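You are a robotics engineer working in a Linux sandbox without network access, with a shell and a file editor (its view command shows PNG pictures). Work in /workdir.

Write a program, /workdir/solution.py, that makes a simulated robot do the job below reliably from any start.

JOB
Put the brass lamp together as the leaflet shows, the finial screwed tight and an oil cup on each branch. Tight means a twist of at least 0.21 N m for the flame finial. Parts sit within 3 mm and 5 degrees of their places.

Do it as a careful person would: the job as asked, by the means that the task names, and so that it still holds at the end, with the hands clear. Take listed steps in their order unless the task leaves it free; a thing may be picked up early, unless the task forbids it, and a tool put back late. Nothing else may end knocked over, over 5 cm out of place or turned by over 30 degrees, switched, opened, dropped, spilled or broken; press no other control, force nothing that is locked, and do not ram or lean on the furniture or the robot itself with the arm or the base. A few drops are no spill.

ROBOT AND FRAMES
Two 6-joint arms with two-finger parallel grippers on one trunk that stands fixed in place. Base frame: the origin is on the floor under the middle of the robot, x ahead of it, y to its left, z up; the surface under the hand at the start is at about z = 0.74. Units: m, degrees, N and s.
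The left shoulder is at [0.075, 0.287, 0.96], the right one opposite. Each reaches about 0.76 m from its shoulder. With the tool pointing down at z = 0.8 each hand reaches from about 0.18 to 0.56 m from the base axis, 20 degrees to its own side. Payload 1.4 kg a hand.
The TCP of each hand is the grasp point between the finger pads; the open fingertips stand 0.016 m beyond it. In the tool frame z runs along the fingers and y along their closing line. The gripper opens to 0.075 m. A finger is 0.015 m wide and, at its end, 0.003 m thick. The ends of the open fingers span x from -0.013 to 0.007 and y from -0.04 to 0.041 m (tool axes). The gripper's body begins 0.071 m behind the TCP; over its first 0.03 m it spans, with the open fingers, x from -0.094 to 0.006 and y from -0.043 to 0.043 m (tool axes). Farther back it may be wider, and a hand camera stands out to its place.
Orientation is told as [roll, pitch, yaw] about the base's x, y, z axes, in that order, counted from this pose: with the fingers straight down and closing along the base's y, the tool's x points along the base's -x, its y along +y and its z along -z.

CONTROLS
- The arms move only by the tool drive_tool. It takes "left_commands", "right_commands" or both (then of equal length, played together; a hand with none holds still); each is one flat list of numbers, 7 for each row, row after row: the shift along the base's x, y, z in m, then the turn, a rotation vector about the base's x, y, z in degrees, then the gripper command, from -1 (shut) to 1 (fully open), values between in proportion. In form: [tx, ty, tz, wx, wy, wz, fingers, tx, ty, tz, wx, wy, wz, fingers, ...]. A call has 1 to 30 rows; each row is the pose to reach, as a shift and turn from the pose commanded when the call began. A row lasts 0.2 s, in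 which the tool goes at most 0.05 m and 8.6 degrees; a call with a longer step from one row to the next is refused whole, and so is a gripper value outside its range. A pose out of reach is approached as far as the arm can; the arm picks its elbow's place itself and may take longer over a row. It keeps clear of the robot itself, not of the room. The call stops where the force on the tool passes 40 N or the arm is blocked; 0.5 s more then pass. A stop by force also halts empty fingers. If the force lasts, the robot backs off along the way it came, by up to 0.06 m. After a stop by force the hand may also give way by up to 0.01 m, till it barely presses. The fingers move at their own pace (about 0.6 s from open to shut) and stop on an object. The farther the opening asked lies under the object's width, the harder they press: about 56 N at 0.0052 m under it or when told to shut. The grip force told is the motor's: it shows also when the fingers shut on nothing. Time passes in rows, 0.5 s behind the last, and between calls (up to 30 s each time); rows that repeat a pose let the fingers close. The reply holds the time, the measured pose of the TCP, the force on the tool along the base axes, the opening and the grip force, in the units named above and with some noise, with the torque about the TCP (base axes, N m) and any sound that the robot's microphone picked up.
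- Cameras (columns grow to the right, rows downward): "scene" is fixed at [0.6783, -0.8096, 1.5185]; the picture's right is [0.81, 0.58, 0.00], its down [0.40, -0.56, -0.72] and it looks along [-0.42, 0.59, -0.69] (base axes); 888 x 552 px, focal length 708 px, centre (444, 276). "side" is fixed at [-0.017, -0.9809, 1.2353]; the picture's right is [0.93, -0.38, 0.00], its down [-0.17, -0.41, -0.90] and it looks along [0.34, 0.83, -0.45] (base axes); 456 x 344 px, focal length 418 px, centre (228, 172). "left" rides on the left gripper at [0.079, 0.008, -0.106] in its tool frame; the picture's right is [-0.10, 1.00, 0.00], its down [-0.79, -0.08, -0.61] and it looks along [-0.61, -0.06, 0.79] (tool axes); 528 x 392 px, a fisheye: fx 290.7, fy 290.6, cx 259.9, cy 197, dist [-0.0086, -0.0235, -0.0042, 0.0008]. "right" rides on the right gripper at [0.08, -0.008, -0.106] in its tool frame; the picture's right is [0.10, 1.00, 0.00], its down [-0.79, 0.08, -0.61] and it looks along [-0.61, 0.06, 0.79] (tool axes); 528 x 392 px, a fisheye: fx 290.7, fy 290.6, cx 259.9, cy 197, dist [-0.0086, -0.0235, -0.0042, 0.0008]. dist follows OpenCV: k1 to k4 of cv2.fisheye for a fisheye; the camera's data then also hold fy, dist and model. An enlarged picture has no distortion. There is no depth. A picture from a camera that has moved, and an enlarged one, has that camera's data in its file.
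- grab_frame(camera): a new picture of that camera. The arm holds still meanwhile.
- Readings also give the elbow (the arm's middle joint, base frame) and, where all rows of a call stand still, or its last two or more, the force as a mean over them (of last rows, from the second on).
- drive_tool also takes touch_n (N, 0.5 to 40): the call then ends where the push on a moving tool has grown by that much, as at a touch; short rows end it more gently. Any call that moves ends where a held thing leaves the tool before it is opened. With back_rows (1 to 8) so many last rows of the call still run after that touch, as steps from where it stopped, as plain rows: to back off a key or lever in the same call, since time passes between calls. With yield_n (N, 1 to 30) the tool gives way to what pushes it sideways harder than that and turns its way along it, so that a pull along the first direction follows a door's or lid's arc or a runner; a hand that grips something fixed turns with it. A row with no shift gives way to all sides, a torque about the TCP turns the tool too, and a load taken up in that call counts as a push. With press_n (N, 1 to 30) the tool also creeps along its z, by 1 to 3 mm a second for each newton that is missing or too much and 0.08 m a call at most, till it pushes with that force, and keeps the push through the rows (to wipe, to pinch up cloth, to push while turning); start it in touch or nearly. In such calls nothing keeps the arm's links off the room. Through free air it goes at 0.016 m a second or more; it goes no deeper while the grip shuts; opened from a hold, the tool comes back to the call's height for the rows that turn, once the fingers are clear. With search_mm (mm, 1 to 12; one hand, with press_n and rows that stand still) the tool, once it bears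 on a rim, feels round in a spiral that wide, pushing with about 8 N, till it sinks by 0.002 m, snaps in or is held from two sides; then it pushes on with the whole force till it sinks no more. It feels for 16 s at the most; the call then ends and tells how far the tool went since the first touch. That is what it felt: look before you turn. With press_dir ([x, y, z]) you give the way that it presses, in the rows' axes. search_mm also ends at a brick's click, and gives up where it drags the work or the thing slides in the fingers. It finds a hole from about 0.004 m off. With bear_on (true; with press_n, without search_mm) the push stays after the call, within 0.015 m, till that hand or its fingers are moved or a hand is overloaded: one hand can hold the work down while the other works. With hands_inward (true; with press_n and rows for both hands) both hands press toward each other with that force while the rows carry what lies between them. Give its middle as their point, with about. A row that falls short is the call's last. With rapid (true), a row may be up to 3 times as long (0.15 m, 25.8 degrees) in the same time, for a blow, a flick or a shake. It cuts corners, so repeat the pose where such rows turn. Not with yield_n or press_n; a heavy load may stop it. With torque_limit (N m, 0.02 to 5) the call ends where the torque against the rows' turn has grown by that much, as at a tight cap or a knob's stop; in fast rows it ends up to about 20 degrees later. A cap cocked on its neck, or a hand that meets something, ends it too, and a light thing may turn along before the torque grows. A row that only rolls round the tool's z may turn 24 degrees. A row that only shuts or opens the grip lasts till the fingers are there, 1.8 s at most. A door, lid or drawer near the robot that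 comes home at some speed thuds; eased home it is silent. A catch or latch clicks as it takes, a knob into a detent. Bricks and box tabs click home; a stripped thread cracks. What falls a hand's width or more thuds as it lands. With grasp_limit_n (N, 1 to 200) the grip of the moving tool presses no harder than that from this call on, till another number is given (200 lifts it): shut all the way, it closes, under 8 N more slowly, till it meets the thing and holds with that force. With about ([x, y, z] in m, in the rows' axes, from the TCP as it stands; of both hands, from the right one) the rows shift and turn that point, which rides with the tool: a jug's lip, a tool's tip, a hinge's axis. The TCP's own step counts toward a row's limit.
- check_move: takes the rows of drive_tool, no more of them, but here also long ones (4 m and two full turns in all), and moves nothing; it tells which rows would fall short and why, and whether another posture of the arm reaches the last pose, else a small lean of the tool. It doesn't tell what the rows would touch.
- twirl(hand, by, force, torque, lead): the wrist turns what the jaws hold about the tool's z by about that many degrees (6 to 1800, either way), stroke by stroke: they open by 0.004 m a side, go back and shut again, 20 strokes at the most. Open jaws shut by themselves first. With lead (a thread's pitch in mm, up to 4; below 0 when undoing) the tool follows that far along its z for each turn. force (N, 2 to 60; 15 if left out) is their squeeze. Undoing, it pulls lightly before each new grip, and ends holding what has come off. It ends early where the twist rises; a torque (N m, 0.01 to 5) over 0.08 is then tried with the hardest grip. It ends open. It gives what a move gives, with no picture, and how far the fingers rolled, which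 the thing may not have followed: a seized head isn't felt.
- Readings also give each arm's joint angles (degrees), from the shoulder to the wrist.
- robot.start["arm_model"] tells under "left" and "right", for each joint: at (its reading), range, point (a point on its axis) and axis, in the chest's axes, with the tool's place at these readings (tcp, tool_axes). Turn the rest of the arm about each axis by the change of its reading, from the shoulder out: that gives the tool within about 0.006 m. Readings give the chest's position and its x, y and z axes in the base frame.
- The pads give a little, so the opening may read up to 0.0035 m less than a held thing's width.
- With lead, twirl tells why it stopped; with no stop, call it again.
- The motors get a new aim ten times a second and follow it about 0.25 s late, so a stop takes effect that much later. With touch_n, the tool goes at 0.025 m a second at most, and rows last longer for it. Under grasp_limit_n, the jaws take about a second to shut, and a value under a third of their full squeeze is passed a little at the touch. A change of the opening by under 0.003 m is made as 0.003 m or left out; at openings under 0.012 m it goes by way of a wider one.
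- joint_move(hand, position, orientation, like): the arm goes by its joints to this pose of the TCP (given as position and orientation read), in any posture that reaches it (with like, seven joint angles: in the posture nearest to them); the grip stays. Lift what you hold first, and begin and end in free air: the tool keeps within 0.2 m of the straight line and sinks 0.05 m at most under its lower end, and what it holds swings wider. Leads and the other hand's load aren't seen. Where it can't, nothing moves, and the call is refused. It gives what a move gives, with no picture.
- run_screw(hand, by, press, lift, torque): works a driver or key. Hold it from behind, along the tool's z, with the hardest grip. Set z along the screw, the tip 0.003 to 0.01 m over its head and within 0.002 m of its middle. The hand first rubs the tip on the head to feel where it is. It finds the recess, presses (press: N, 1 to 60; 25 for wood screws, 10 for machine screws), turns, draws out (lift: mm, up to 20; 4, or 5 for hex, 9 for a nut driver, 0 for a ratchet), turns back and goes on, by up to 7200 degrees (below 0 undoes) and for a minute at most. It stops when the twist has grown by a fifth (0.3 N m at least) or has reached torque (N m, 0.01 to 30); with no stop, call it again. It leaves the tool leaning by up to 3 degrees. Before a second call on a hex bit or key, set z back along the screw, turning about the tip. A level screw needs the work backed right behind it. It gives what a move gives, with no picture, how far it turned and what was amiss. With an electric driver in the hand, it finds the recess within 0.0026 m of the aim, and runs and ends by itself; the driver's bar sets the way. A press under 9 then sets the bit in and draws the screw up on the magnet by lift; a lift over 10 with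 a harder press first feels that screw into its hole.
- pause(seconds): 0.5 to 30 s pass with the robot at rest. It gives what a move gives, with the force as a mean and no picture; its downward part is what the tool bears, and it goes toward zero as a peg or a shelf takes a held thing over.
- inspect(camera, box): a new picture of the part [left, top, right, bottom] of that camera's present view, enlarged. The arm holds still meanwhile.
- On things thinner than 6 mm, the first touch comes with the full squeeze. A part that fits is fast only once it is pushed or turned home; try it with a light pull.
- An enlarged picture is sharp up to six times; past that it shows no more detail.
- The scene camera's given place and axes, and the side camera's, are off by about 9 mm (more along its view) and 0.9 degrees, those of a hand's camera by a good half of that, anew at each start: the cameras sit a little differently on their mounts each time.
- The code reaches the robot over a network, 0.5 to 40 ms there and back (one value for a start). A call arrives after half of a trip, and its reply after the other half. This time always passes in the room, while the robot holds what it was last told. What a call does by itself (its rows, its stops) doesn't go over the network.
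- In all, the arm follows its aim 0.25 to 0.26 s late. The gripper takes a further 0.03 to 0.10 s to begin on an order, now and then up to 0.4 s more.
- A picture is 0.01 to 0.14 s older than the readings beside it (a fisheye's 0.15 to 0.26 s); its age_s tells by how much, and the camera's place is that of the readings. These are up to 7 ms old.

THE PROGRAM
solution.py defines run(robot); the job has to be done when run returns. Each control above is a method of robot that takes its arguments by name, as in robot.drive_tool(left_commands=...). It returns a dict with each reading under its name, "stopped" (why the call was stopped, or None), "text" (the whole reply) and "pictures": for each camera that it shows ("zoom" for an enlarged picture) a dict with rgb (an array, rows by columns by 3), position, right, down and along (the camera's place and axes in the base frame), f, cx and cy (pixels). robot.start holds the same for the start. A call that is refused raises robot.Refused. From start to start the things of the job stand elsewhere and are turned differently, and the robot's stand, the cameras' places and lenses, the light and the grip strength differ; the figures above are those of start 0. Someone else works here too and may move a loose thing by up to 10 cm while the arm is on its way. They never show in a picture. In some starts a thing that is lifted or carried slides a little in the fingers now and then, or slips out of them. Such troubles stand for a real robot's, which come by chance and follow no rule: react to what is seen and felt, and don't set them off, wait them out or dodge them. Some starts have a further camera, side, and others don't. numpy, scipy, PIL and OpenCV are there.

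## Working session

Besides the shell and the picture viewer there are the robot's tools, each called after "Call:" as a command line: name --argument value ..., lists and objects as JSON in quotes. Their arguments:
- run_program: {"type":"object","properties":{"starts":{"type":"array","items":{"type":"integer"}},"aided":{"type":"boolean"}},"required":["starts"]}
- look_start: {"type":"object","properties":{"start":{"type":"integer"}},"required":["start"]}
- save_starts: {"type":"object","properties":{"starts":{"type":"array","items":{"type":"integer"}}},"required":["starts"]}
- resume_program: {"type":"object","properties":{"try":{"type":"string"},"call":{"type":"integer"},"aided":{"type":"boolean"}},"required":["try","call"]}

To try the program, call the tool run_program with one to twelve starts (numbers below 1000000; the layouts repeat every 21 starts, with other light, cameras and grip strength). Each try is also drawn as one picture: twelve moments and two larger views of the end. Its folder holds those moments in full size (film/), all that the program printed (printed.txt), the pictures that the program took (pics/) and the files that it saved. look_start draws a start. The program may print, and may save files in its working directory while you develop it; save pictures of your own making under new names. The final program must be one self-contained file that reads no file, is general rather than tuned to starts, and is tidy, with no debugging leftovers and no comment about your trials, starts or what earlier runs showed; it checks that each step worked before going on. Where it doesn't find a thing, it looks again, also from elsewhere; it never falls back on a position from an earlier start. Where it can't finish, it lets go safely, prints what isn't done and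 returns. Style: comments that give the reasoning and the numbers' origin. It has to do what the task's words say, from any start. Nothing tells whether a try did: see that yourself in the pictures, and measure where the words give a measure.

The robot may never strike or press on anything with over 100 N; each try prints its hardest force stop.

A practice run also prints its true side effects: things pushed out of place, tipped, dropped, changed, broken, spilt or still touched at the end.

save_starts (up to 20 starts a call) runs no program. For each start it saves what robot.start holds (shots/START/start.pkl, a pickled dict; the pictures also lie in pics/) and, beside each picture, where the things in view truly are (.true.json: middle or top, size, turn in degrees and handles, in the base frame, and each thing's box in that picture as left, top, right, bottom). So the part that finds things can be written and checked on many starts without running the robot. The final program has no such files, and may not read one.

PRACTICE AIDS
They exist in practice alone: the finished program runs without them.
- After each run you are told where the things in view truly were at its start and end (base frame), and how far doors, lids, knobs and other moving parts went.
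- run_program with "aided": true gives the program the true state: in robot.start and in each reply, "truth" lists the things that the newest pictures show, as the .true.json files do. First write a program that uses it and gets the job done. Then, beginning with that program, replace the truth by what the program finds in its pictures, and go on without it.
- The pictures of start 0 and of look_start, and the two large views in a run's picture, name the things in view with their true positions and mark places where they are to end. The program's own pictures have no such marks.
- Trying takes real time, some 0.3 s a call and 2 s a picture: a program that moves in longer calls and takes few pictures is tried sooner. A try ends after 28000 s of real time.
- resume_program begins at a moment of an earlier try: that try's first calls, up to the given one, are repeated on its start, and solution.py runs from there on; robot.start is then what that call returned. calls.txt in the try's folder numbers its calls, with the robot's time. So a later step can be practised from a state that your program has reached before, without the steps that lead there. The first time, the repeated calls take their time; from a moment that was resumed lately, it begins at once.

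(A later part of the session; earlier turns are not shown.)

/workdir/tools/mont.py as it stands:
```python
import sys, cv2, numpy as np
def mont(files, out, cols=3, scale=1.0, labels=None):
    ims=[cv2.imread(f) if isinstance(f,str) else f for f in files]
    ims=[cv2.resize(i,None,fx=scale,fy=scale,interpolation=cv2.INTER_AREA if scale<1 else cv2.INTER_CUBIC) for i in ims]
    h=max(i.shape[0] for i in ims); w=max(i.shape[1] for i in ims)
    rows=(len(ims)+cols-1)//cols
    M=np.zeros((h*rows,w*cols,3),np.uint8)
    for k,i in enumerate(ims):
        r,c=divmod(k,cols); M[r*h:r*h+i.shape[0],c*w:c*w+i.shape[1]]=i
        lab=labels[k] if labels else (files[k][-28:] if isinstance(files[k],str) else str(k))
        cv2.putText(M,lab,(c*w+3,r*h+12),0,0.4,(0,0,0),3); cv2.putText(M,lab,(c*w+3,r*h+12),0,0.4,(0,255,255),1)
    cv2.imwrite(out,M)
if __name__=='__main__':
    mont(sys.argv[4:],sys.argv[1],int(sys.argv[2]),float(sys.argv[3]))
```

View /workdir/runs/037_start126/film.png

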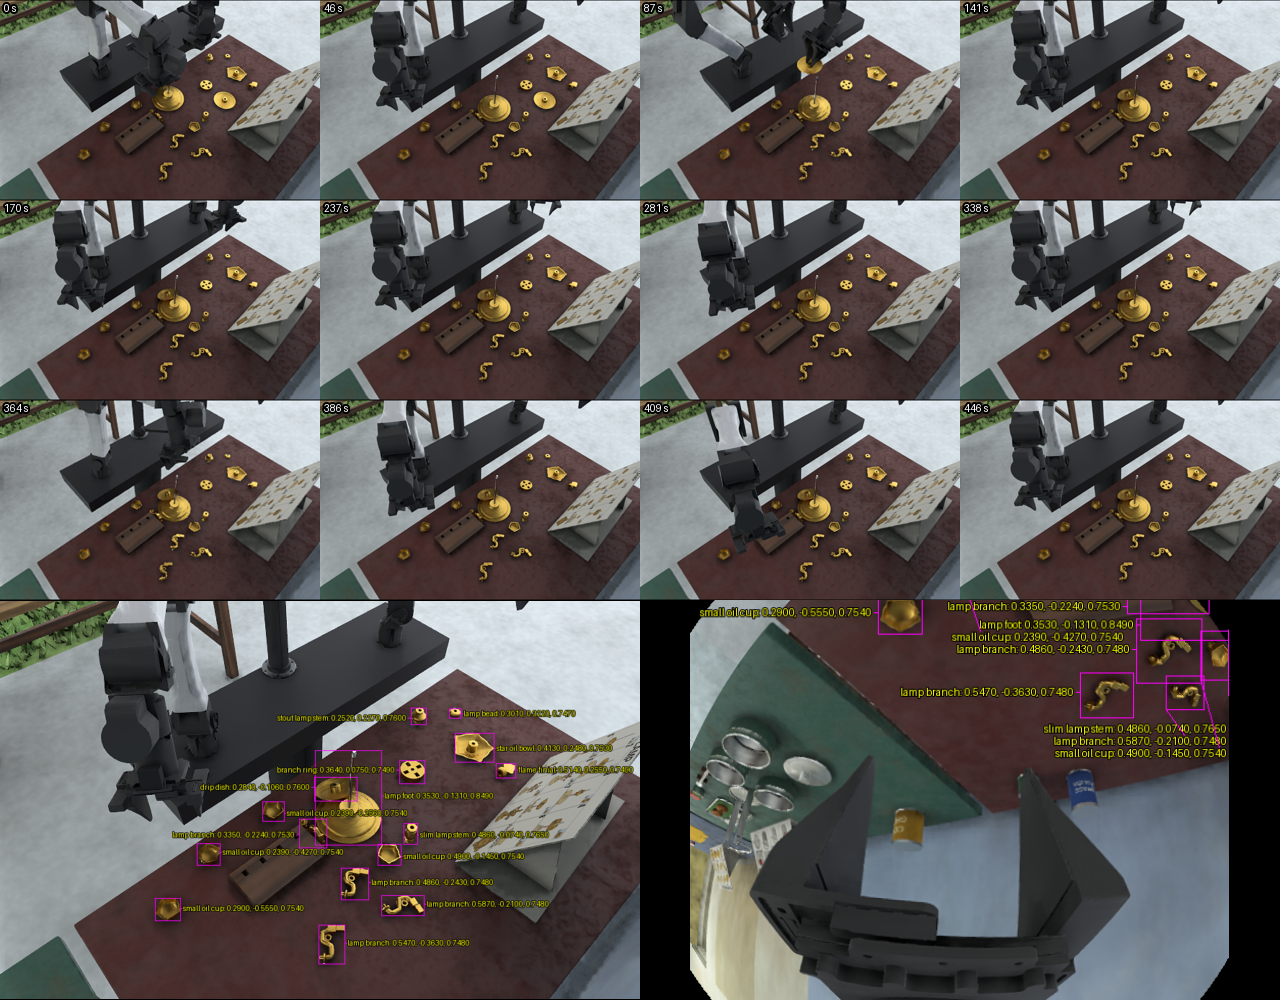

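View /workdir/runs/037_start120/film.png

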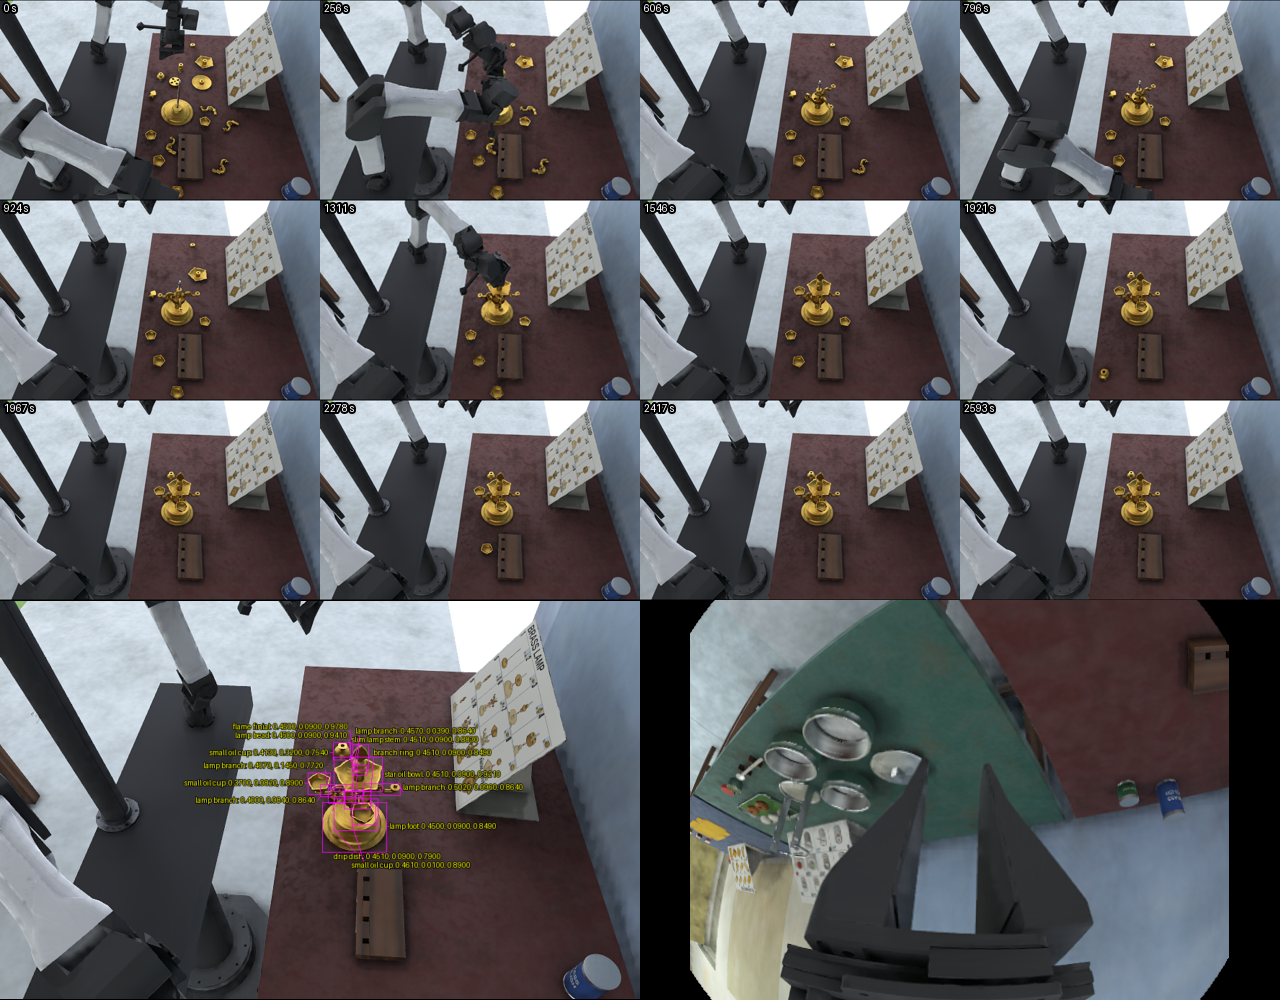

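```bash
cd /workdir; head -70 runs/037_start126/calls.txt | cut -c1-200; cat src/finding.py
```

```text
1 0.1 s check_move
2 1.8 s drive_tool
3 1.8 s check_move
4 3.5 s drive_tool
5 4.4 s check_move
6 8.5 s drive_tool
7 8.6 s check_move
8 11.3 s drive_tool
9 12.6 s drive_tool
10 12.6 s grab_frame
11 12.6 s inspect
12 13.9 s drive_tool
13 13.9 s grab_frame
14 13.9 s inspect
15 16.7 s drive_tool
16 16.7 s grab_frame
17 16.7 s inspect
18 18.0 s drive_tool
19 18.0 s grab_frame
20 18.1 s inspect
21 19.3 s grab_frame
22 19.5 s inspect
23 20.2 s inspect
24 20.8 s inspect
25 21.4 s inspect
26 22.1 s inspect
27 22.9 s inspect
28 23.4 s inspect
29 23.8 s inspect
30 24.1 s inspect
31 24.5 s inspect
32 25.0 s inspect
33 25.5 s inspect
34 26.0 s inspect
35 26.4 s inspect
36 26.8 s inspect
37 26.9 s inspect
38 28.4 s drive_tool
39 28.4 s check_move
40 32.1 s drive_tool
41 32.1 s inspect
42 32.2 s inspect
43 32.2 s inspect
44 32.3 s inspect
45 32.4 s grab_frame
46 32.8 s check_move
47 36.5 s drive_tool
48 37.8 s drive_tool
49 37.8 s check_move
50 41.5 s drive_tool
51 41.6 s inspect
52 41.6 s inspect
53 41.8 s inspect
54 41.9 s inspect
55 41.9 s grab_frame
56 42.3 s check_move
57 46.0 s drive_tool
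58 46.0 s inspect
59 46.1 s inspect
60 46.3 s inspect
61 46.3 s inspect
62 46.4 s inspect
63 46.4 s grab_frame
64 58.9 s grab_frame
65 60.7 s drive_tool
66 60.8 s check_move
67 65.3 s drive_tool
68 65.3 s inspect
69 65.3 s check_move
70 66.8 s drive_tool
from moves import *


# --- Finding things ------------------------------------------------------------------------------------------

AREA = np.array([[0.15, -0.85], [0.9, 0.85]])       # the part of the table that is searched
PLACES = np.array([(x, y, TABLE) for x in np.arange(0.26, 0.58, 0.015) for y in np.arange(-0.54, 0.55, 0.015)])  # in easy reach
LANDMARKS = ('foot', 'dish', 'bowl')
BAND = 0.004        # m: the strip round an outline that tells what a thing stands against


def on_level(view, px, height=0.0):
    """Where the rays of the pixels come down to that height over the table."""
    C = view.camera.T
    d = view.rays(px) @ C[:3, :3].T
    return C[:3, 3] + d * ((TABLE + height - C[2, 3]) / np.minimum(d[..., 2], -0.05))[..., None]


def pixels(view, points):
    return view.project(apply(inv(view.camera.T), points))


def tints(rgb):
    """How brassy, how red and how light a colour is, as logarithms, so that light and cast only shift them."""
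    return np.stack([brassiness(rgb), np.log((rgb[..., 0] + 5) / (rgb[..., 1] + 5)), np.log(rgb[..., 1] + 5)])


class Chart:
    """What a picture shows where, going by its colours against those of the table."""

    def __init__(self, bench, view, table=None):
        self.bench, self.view, self.back = bench, view, inv(view.camera.T)
        colours = tints(view.level(0))
        if table is None:
            X = np.array([(x, y, TABLE) for x in np.arange(0.33, 0.65, 0.01) for y in np.arange(-0.6, 0.6, 0.01)])
            found = np.array([self.at(c, X[~bench.screen(view.camera)(view.camera.T[:3, 3], X)]) for c in colours])
            table = np.median(np.c_[found[:, found[2] > 3], [0.08, 0.3, 4]], axis=1)
        self.table = table
        yellow, red, light = colours - table[:, None, None]
        # Measured against the table: brass is 0.6 yellower, the block 0.15 yellower and as much less red.
        self.brass, self.white, self.dark = yellow > 0.3, (light > 0.55) & (yellow < 0.2), np.clip(-light - 0.3, 0, 1)
        self.wood = np.clip(np.minimum(2 * yellow, yellow - red), -0.1, 0.3) * ~self.brass * ~self.white
        self.bare, self.paper = (np.abs(yellow) < 0.2) & (np.abs(red) < 0.13) & (np.abs(light) < 0.5), None

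    def at(self, image, points):
        return sample(image, self.view.project(apply(self.back, points)))

    def open(self, step, margin=0.0025):
        """The pixels whose rays reach the table clear of the arms and of all things found, tried at every step-th."""
        view = self.view
        X = on_level(view, np.stack(np.meshgrid(np.arange(0, view.w, step), np.arange(0, view.h, step)), -1) + step // 2)
        free = ((X[..., :2] > AREA[0]) & (X[..., :2] < AREA[1])).all(-1)
        hidden = self.bench.screen(view.camera, self.bench.loose('block')[0], margin=margin)
        free[free] = np.concatenate([~hidden(view.camera.T[:3, 3], part) for part in np.array_split(X[free], 16)])
        return np.repeat(np.repeat(free, step, 0), step, 1)[:view.h, :view.w]

    def remainder(self):
        """Blank out all that is accounted for. Unlike the floor, the leaflet is white with brass printed on it."""
        free, self.back = self.open(4, 0.003), inv(self.view.camera.T)
        self.white, self.wood, self.dark = self.white * free, self.wood * free, self.dark * free
        ink = self.brass & free & (cv2.blur(self.white.astype(np.float32), (15, 15)) > 0.4)
        self.paper = self.white * np.minimum(cv2.blur(ink.astype(np.float32), (71, 71)) / 0.02, 1)
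        self.paper -= 0.7 * (free & ~self.white & ~self.brass)
        return self


def stencils(kind):
    """Groups of points on and round the block or the leaflet, each with the colour it should or should not have."""
    def patch(xs, ys, z):
        return np.array([(x, y, z) for x in xs for y in ys]) / 1000

    if kind == 'block':     # its four holes stand in a row, 45 mm apart
        across, along, holes = np.linspace(-36, 36, 4), np.linspace(-84, 84, 7), np.linspace(-67.5, 67.5, 4)
        rim = [patch(*side, 9) for s in (1, -1) for side in (([64 * s], along), (across, [110 * s]))]
        return [(patch(across, along, 18), 'wood', 4), (np.vstack(rim), 'wood', -3),
                (patch([-30, -25], np.r_[holes - 2, holes + 2], 18), 'dark', 1), (patch([-27], [-45, 0, 45], 18), 'dark', -1)]
    lean, along, up = turn([0, 1, 0], 30), np.linspace(-200, 200, 11), (20, 45, 70)
    return [(np.vstack([patch([0], along, z) for z in (12, 70, 140)]) @ lean.T, 'paper', 2),
            (patch([0], along, 10) @ lean.T, 'paper', 0.7), (patch([-6, -16], along, 0), 'white', -0.7),
            *((np.vstack([patch([0], [204 * s], z) for z in up]) @ lean.T, 'paper', 0.25) for s in (1, -1)),
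            *((np.vstack([patch([0], [218 * s], z) for z in up]) @ lean.T, 'white', -0.15) for s in (1, -1))]


def find_fixture(thing, charts, nearest):
    """Try the block or the leaflet at all places beyond an x and at all turns, then ever more finely."""
    places = np.array([(x, y, TABLE) for x in np.arange(nearest, 0.9, 0.02) for y in np.arange(-0.6, 0.6, 0.02)])
    poses = pose(turn(UP, np.arange(-180, 180, 15.0) / (1 if thing.kind == 'block' else 6))[:, None], places).reshape(-1, 4, 4)
    draw = np.random.default_rng(0)
    for scatter in (0.01, 0.007, 0.004, 0.002, 0.001, 0):
        score = sum(weight * np.concatenate([chart.at(getattr(chart, colour), apply(part, points)).mean(1)
                                             for part in np.array_split(poses, 10)])
                    for chart in charts for points, colour, weight in stencils(thing.kind))
        poses = np.repeat(poses[np.argsort(-score)[:250]], 30, 0)
        yaws = draw.normal(0, 400 * scatter, len(poses))
        poses = poses @ pose(turn(UP, yaws), draw.normal(0, scatter, (len(poses), 3)) * [1, 1, 0])
    log('fixture', thing.kind, score.max(), poses[0][:3, 3] * 100, heading(poses[0][:3, 0]))  # DEV
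    if score.max() > 1:     # about what one clear view gives
        thing.frame.put(poses[0], resting(0.005, 2))
        thing.lost = False


def settle_on(bench, view, guesses, need):
    """Fit each guess (thing, pose, doubt, bonus) and keep the best, if it is good enough."""
    best, before = (need, None), [(thing, thing.T) for thing, *_ in guesses]
    for thing, T, cov, bonus in guesses:
        if thing.refuted is not None and norm((T - thing.refuted)[:3, 3]) < 0.015 and angle(T[2, :3], thing.refuted[2, :3]) < 15:
            bonus -= 0.08
        thing.frame.put(T, cov)
        # The guess is made from this very picture, so the camera's own doubt matters only for the table's place.
        table = bench.belief.spread(thing.frame, view.camera, T[:3, 3])
        trace = Trace(view, view.camera.T, thing.shape, T, table, bench.screen(view.camera, thing))
        if trace.refine((0.005, 0.003)) > need - 0.25:
            trace.refine((0.002, 0.001))
        if trace.worth + bonus > best[0] - 0.12:
            trace = trace.polished()
        if trace.share > 0.45 and trace.worth + bonus > best[0]:
            best = trace.worth + bonus, thing, trace, cov
        log('      guess', thing.kind, T[2, :3], heading(T[:3, 0]), bonus, trace.worth, trace.share)  # DEV
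    for thing, T in before:
        thing.frame.put(T, resting(0.01, 10))
    if best[1]:
        _, thing, trace, cov = best
        show(trace, thing.kind + '!', 0)  # DEV
        thing.frame.put(trace.guess, cov + resting(0.1, 0))
        bench.accept(trace, thing.frame)
        thing.lost, thing.fitting = False, None
        DEV.found(bench, thing, view)  # DEV
    return bool(best[1])


def identify(bench, chart, at):
    """Tell which lost part makes the brass round a point of an enlarged picture, by its outline, and place it."""
    view, found = chart.view, []
    scale = norm(at - view.camera.T[:3, 3]) / view.f / 0.0012        # shrunk to 1.2 mm a pixel
    signed = (2 * chart.brass - 1).astype(np.float32) * chart.open(6)
    image = cv2.resize(signed, None, fx=scale, fy=scale, interpolation=cv2.INTER_AREA)
    pad, middle = 70, pixels(view, at)
    image, band = np.pad(image, pad), np.ones((2 * int(BAND / 0.0012) + 1,) * 2, np.uint8)
    for kind in {thing.kind for thing in bench.lost()}:
        thing = min((t for t in bench.lost() if t.kind == kind), key=lambda t: norm(t.centre - at))
        shape, mine = thing.shape, []
        for rest in RESTS[kind] + FALLEN.get(kind, []) * thing.seen:
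            period = 360 if abs(rest[0][2]) < 1 or kind in LYING else SYMMETRY.get(kind, 1)
            for R in turn(UP, np.arange(0, period, 6.0 if period == 72 else 12.0)):
                T = laid(kind, rest, R, at)
                if kind in TWO_ENDED and T[0, 2] > 0.01:    # the near end counts as the top: the hand comes from there
                    continue
                height = apply(T, shape.centre)[2] - TABLE
                px = pixels(view, apply(laid(kind, rest, R, on_level(view, middle, height)), shape.pts)) * scale
                corner = px.min(0) - len(band)
                px = ((px - corner) * 16).astype(np.int32)
                inside = np.zeros(px.max(0)[::-1] // 16 + len(band), np.uint8)
                for hull in shape.hulls:
                    cv2.fillConvexPoly(inside, cv2.convexHull(px[hull]), 1, cv2.LINE_8, 4)
                around = cv2.dilate(inside, band) - inside
                if all(np.less(inside.shape, image.shape)):
                    kernel = (inside / inside.sum() - 0.6 * around / around.sum()).astype(np.float32)
                    _, score, _, place = cv2.minMaxLoc(cv2.matchTemplate(image, kernel, cv2.TM_CCORR))
                    place = on_level(view, middle + (np.array(place) - pad - corner) / scale, height)
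                    loose = rest != UPRIGHT
                    cov = resting(0.003, 6 * (period > 1)) + doubt(0.0015, 5) * loose
                    # A part's underside has fewer marks to miss than its top, so it has to fit clearly better.
                    mine.append((thing, laid(kind, rest, R, place), cov, 0.3 * (score - 1.5) - 0.05 * (rest not in RESTS[kind])))
        found += sorted(mine, key=lambda guess: -guess[3])[:8]
    found = sorted(found, key=lambda guess: -guess[3])[:16]
    return settle_on(bench, view, [guess for guess in found if guess[3] > max(found[0][3] - 0.1, -0.22)], 0.62)


def review(bench, chart):
    """Give up as lost any loose part that should show in the picture and does not."""
    view = chart.view
    for thing in bench.things:
        if not (thing.lost or thing.fitted or thing.kind in FIXTURES or thing.frame.parent):
            X = thing.skin()[::10]
            X = X[chart.at(view.rgb.max(2), X) > 0]
            X = X[~bench.screen(view.camera, thing, margin=0.004)(view.camera.T[:3, 3], X)]
            thing.lost = len(X) > 0.06 * len(thing.skin()) and chart.at(chart.brass, X).mean() < 0.3
            if thing.lost: log('MISSING', thing.kind, view.name, thing.centre * 100)  # DEV


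def anchor(bench, camera):
    """Correct a camera's pose by a few things that are known; false if it stays too unsure to go by.

    While it is unsure, only things that are too large to be mistaken will do."""
    def sure(thing):
        return np.trace(bench.belief.spread(thing.frame, bench.cameras[camera], thing.centre)[:3, :3]) < 0.012 ** 2

    known = sorted((t for t in bench.things if not t.lost and t.kind not in FIXTURES), key=lambda t: -t.shape.radius)
    if not any(thing.kind in LANDMARKS for thing in known):
        for thing in known:
            thing.lost = True
        return True
    marks = 0
    for thing in known:
        if marks < 4 and (thing.kind in LANDMARKS or sure(thing)):
            marks += bool(glance(bench, camera, thing, 0.7))
    log('SURVEY', camera, marks)  # DEV
    return marks > 0 or sure(known[0])


def survey(bench, camera):
    """Look for all lost parts in one camera's view. Gives its chart in a list, if it could be used."""
    if not anchor(bench, camera):
        return []
    view = bench.snap(camera)
    chart = Chart(bench, view)
    review(bench, chart)
    left = chart.brass & chart.open(3)
    for _ in range(30):
        count, labels, stats, middles = cv2.connectedComponentsWithStats(left.astype(np.uint8))
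        at = on_level(view, middles, 0.012)
        size = norm(at - view.camera.T[:3, 3]) / view.f
        area = stats[:, 4] * size ** 2 * (np.arange(count) > 0)
        k = area.argmax()
        if area[k] < 0.00015 or not bench.lost():
            break
        blob = labels == k
        around = (cv2.dilate(blob.astype(np.uint8), np.ones((9, 9))) > 0) & ~blob
        # Brass with white all round it is printed on the leaflet, or lies beyond the table.
        zoom = chart.white[around].mean() < 0.5 and bench.snap(camera, at[k], norm(stats[k, 2:4]) * size[k] / 2 + 0.012)
        log('   blob', at[k] * 100, area[k] * 1e6, bool(zoom))  # DEV
        if zoom and DEV.dump: DEV.keep(bench, zoom, chart.table, at[k])  # DEV
        if zoom and identify(bench, Chart(bench, zoom, chart.table), at[k]):
            x, y = np.nonzero(left.T)
            left[y, x] = ~bench.screen(view.camera, bench.loose('block')[0], margin=0.0025)(
                view.camera.T[:3, 3], on_level(view, np.column_stack([x, y])))
        else:
            left &= ~blob
    DEV.keep(bench, view)  # DEV
    return [chart]


# Poses of the left hand from which its camera overlooks the table: x, y, azimuth and tilt. They are
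# 0.28 m over the table, so 0.06 m over the rod, and at the right they are mirrored.
LOOKOUTS = [(0.32, 0.13, -20, 15), (0.31, 0.45, 30, 12), (0.46, 0.2, 0, 22), (0.45, 0.47, 15, 20), (0.24, 0.25, -50, 12)]


def look_from(bench, arm, x, y, azimuth, tilt):
    s = -MIRROR[arm.side]
    try:
        park(bench, bench.other(arm))
        arm.grip(0.075)
        travel(bench, arm, pose(tilted(azimuth * s, tilt), [x, y * s, 1.02]))
    except Trouble:     # wherever the hand has got to, it sees something
        arm.relax()
    return survey(bench, arm.side)


def find_all(bench):
    """Find whatever part is lost: in the scene camera's view, then from ever more places with the hands'."""
    strays = [thing for thing in bench.lost() if thing.seen]
    if bench.lost():
        for arm in bench.arms:
            park(bench, arm)
        survey(bench, 'scene')
    for thing in strays:
        if not thing.lost:      # from far off, a part that has tumbled may pass for upright
            arm = bench.nearest(thing)
            face(bench, arm, thing.centre, whole(thing))
            thing.lost = True
            survey(bench, arm.side)
        elif thing.fitting:     # it was last on its way to the lamp, and may have got there
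            thing.fitting.confirm(thorough=True)
    arms = sorted(bench.arms, key=lambda arm: sum(norm(SHOULDER[arm.side] - thing.centre) for thing in bench.lost()))
    for place in LOOKOUTS:
        for arm in arms:
            if bench.lost():
                look_from(bench, arm, *place)
            if bench.lost():
                survey(bench, 'scene')
    if bench.lost():
        raise Missing('not found: ' + ', '.join(thing.kind for thing in bench.lost()))


def firm_ground(bench, charts):
    """The edges of a stretch that is surely table: between the parts and the patches that show its bare colour."""
    bare = np.any([chart.at(chart.bare, PLACES[:, None] + circle(0.025, 0, 12)).all(1) for chart in charts], 0)
    parts = [thing.centre for thing in bench.things if thing.kind not in FIXTURES]
    return ConvexHull(np.vstack([*parts, PLACES[bare]])[:, :2]).equations


def get_ready(bench):
    """Raise the hands, calibrate their cameras, and find all things. Till then the hands keep above the rod."""
    kinds = ['foot', *ORDER, *FIXTURES]
    bench.things = [Thing(bench, kind, pose(p=[0.45, 0, 0]), resting(0.1, 0)) for kind in kinds]
    for arm in bench.arms:
        lean = turn(np.cross(arm.T[:3, 3] - SHOULDER[arm.side], UP), 15)
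        arm.follow([pose(lean @ arm.T[:3, :3], [*arm.T[:2, 3], 1.02])])
    bench.clutter = np.array([(x, y, TABLE + ROD) for x in np.arange(0.2, 0.8, 0.02) for y in np.arange(-0.7, 0.7, 0.02)])
    for arm in bench.arms:
        park(bench, arm)
    for arm in bench.arms:
        bench.calibrate(arm)
    survey(bench, 'scene')
    charts = [chart.remainder() for arm in bench.arms for chart in look_from(bench, arm, *LOOKOUTS[0])]
    park(bench, bench.arms[1])
    charts += [chart.remainder() for chart in survey(bench, 'scene')]
    find_all(bench)
    foot, = bench.loose('foot')
    find_fixture(bench.loose('block')[0], charts, 0.25)
    find_fixture(bench.loose('leaflet')[0], charts, foot.T[0, 3] + 0.08)     # it stands behind the work
    foot.fitted, bench.clutter = True, np.zeros((0, 3))
    for thing in bench.things:
        thing.seen = True
    bench.ground = firm_ground(bench, charts)
```

```bash
cd /workdir; ls runs/037_start126/pics | grep png | head -90 | tr '\n' ' '; echo; ls runs/037_start126/film; sed -n 70,130p runs/037_start126/calls.txt | tr '\n' ';'; P=runs/037_start126/pics; python3 tools/mont.py v/a.png 3 0.6 $(ls $P/*_scene.png | head -6)
```

```text
000_left.png 000_right.png 000_scene.png 000_side.png 011_left.png 012_zoom.png 015_left.png 016_zoom.png 018_right.png 019_zoom.png 021_right.png 022_zoom.png 023_scene.png 024_zoom.png 025_zoom.png 026_zoom.png 027_zoom.png 028_zoom.png 029_zoom.png 030_zoom.png 031_zoom.png 032_zoom.png 033_zoom.png 035_zoom.png 036_zoom.png 037_zoom.png 038_zoom.png 039_zoom.png 040_zoom.png 045_zoom.png 046_zoom.png 047_zoom.png 048_zoom.png 049_left.png 056_zoom.png 057_zoom.png 058_zoom.png 059_zoom.png 060_right.png 064_zoom.png 065_zoom.png 066_zoom.png 067_zoom.png 068_zoom.png 069_scene.png 070_scene.png 075_zoom.png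 078_zoom.png 086_zoom.png 092_zoom.png 093_zoom.png 101_zoom.png 102_zoom.png 140_zoom.png 141_zoom.png 146_zoom.png 147_zoom.png 148_zoom.png 149_zoom.png 150_zoom.png 153_zoom.png 154_zoom.png 163_zoom.png 164_zoom.png 165_scene.png 166_zoom.png 167_zoom.png 168_zoom.png 169_zoom.png 170_scene.png 171_zoom.png 172_zoom.png 175_zoom.png 176_zoom.png 177_zoom.png 181_zoom.png 182_zoom.png 183_zoom.png 190_zoom.png 191_zoom.png 192_zoom.png 193_zoom.png 194_right.png 195_zoom.png 196_zoom.png 197_zoom.png 198_zoom.png 199_zoom.png 200_scene.png 201_zoom.png 
00_0s.png
01_46s.png
02_87s.png
03_141s.png
04_170s.png
05_237s.png
06_281s.png
07_338s.png
08_364s.png
09_386s.png
10_409s.png
11_446s.png
70 66.8 s drive_tool;71 66.8 s inspect;72 66.9 s check_move;73 68.0 s drive_tool;74 69.1 s drive_tool;75 70.5 s drive_tool;76 70.5 s check_move;77 72.6 s drive_tool;78 72.6 s inspect;79 72.8 s check_move;80 77.3 s drive_tool;81 78.2 s check_move;82 81.9 s drive_tool;83 81.9 s inspect;84 82.1 s inspect;85 82.3 s check_move;86 83.7 s drive_tool;87 83.7 s check_move;88 84.8 s drive_tool;89 85.9 s drive_tool;90 87.0 s drive_tool;91 87.0 s inspect;92 87.2 s inspect;93 87.4 s check_move;94 89.1 s drive_tool;95 89.1 s check_move;96 90.8 s drive_tool;97 90.8 s check_move;98 92.5 s drive_tool;99 92.5 s check_move;100 94.0 s drive_tool;101 94.1 s check_move;102 95.6 s drive_tool;103 95.6 s check_move;104 97.1 s drive_tool;105 97.1 s check_move;106 98.6 s drive_tool;107 98.6 s check_move;108 100.1 s drive_tool;109 101.2 s drive_tool;110 101.3 s check_move;111 103.6 s drive_tool;112 103.6 s check_move;113 105.1 s drive_tool;114 105.1 s check_move;115 106.6 s drive_tool;116 106.6 s check_move;117 108.1 s drive_tool;118 108.2 s check_move;119 109.7 s drive_tool;120 109.7 s check_move;121 110.8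 s drive_tool;122 112.1 s drive_tool;123 112.2 s check_move;124 114.1 s drive_tool;125 114.1 s inspect;126 114.3 s inspect;127 114.9 s check_move;128 121.4 s drive_tool;129 122.1 s drive_tool;130 122.1 s inspect;
```

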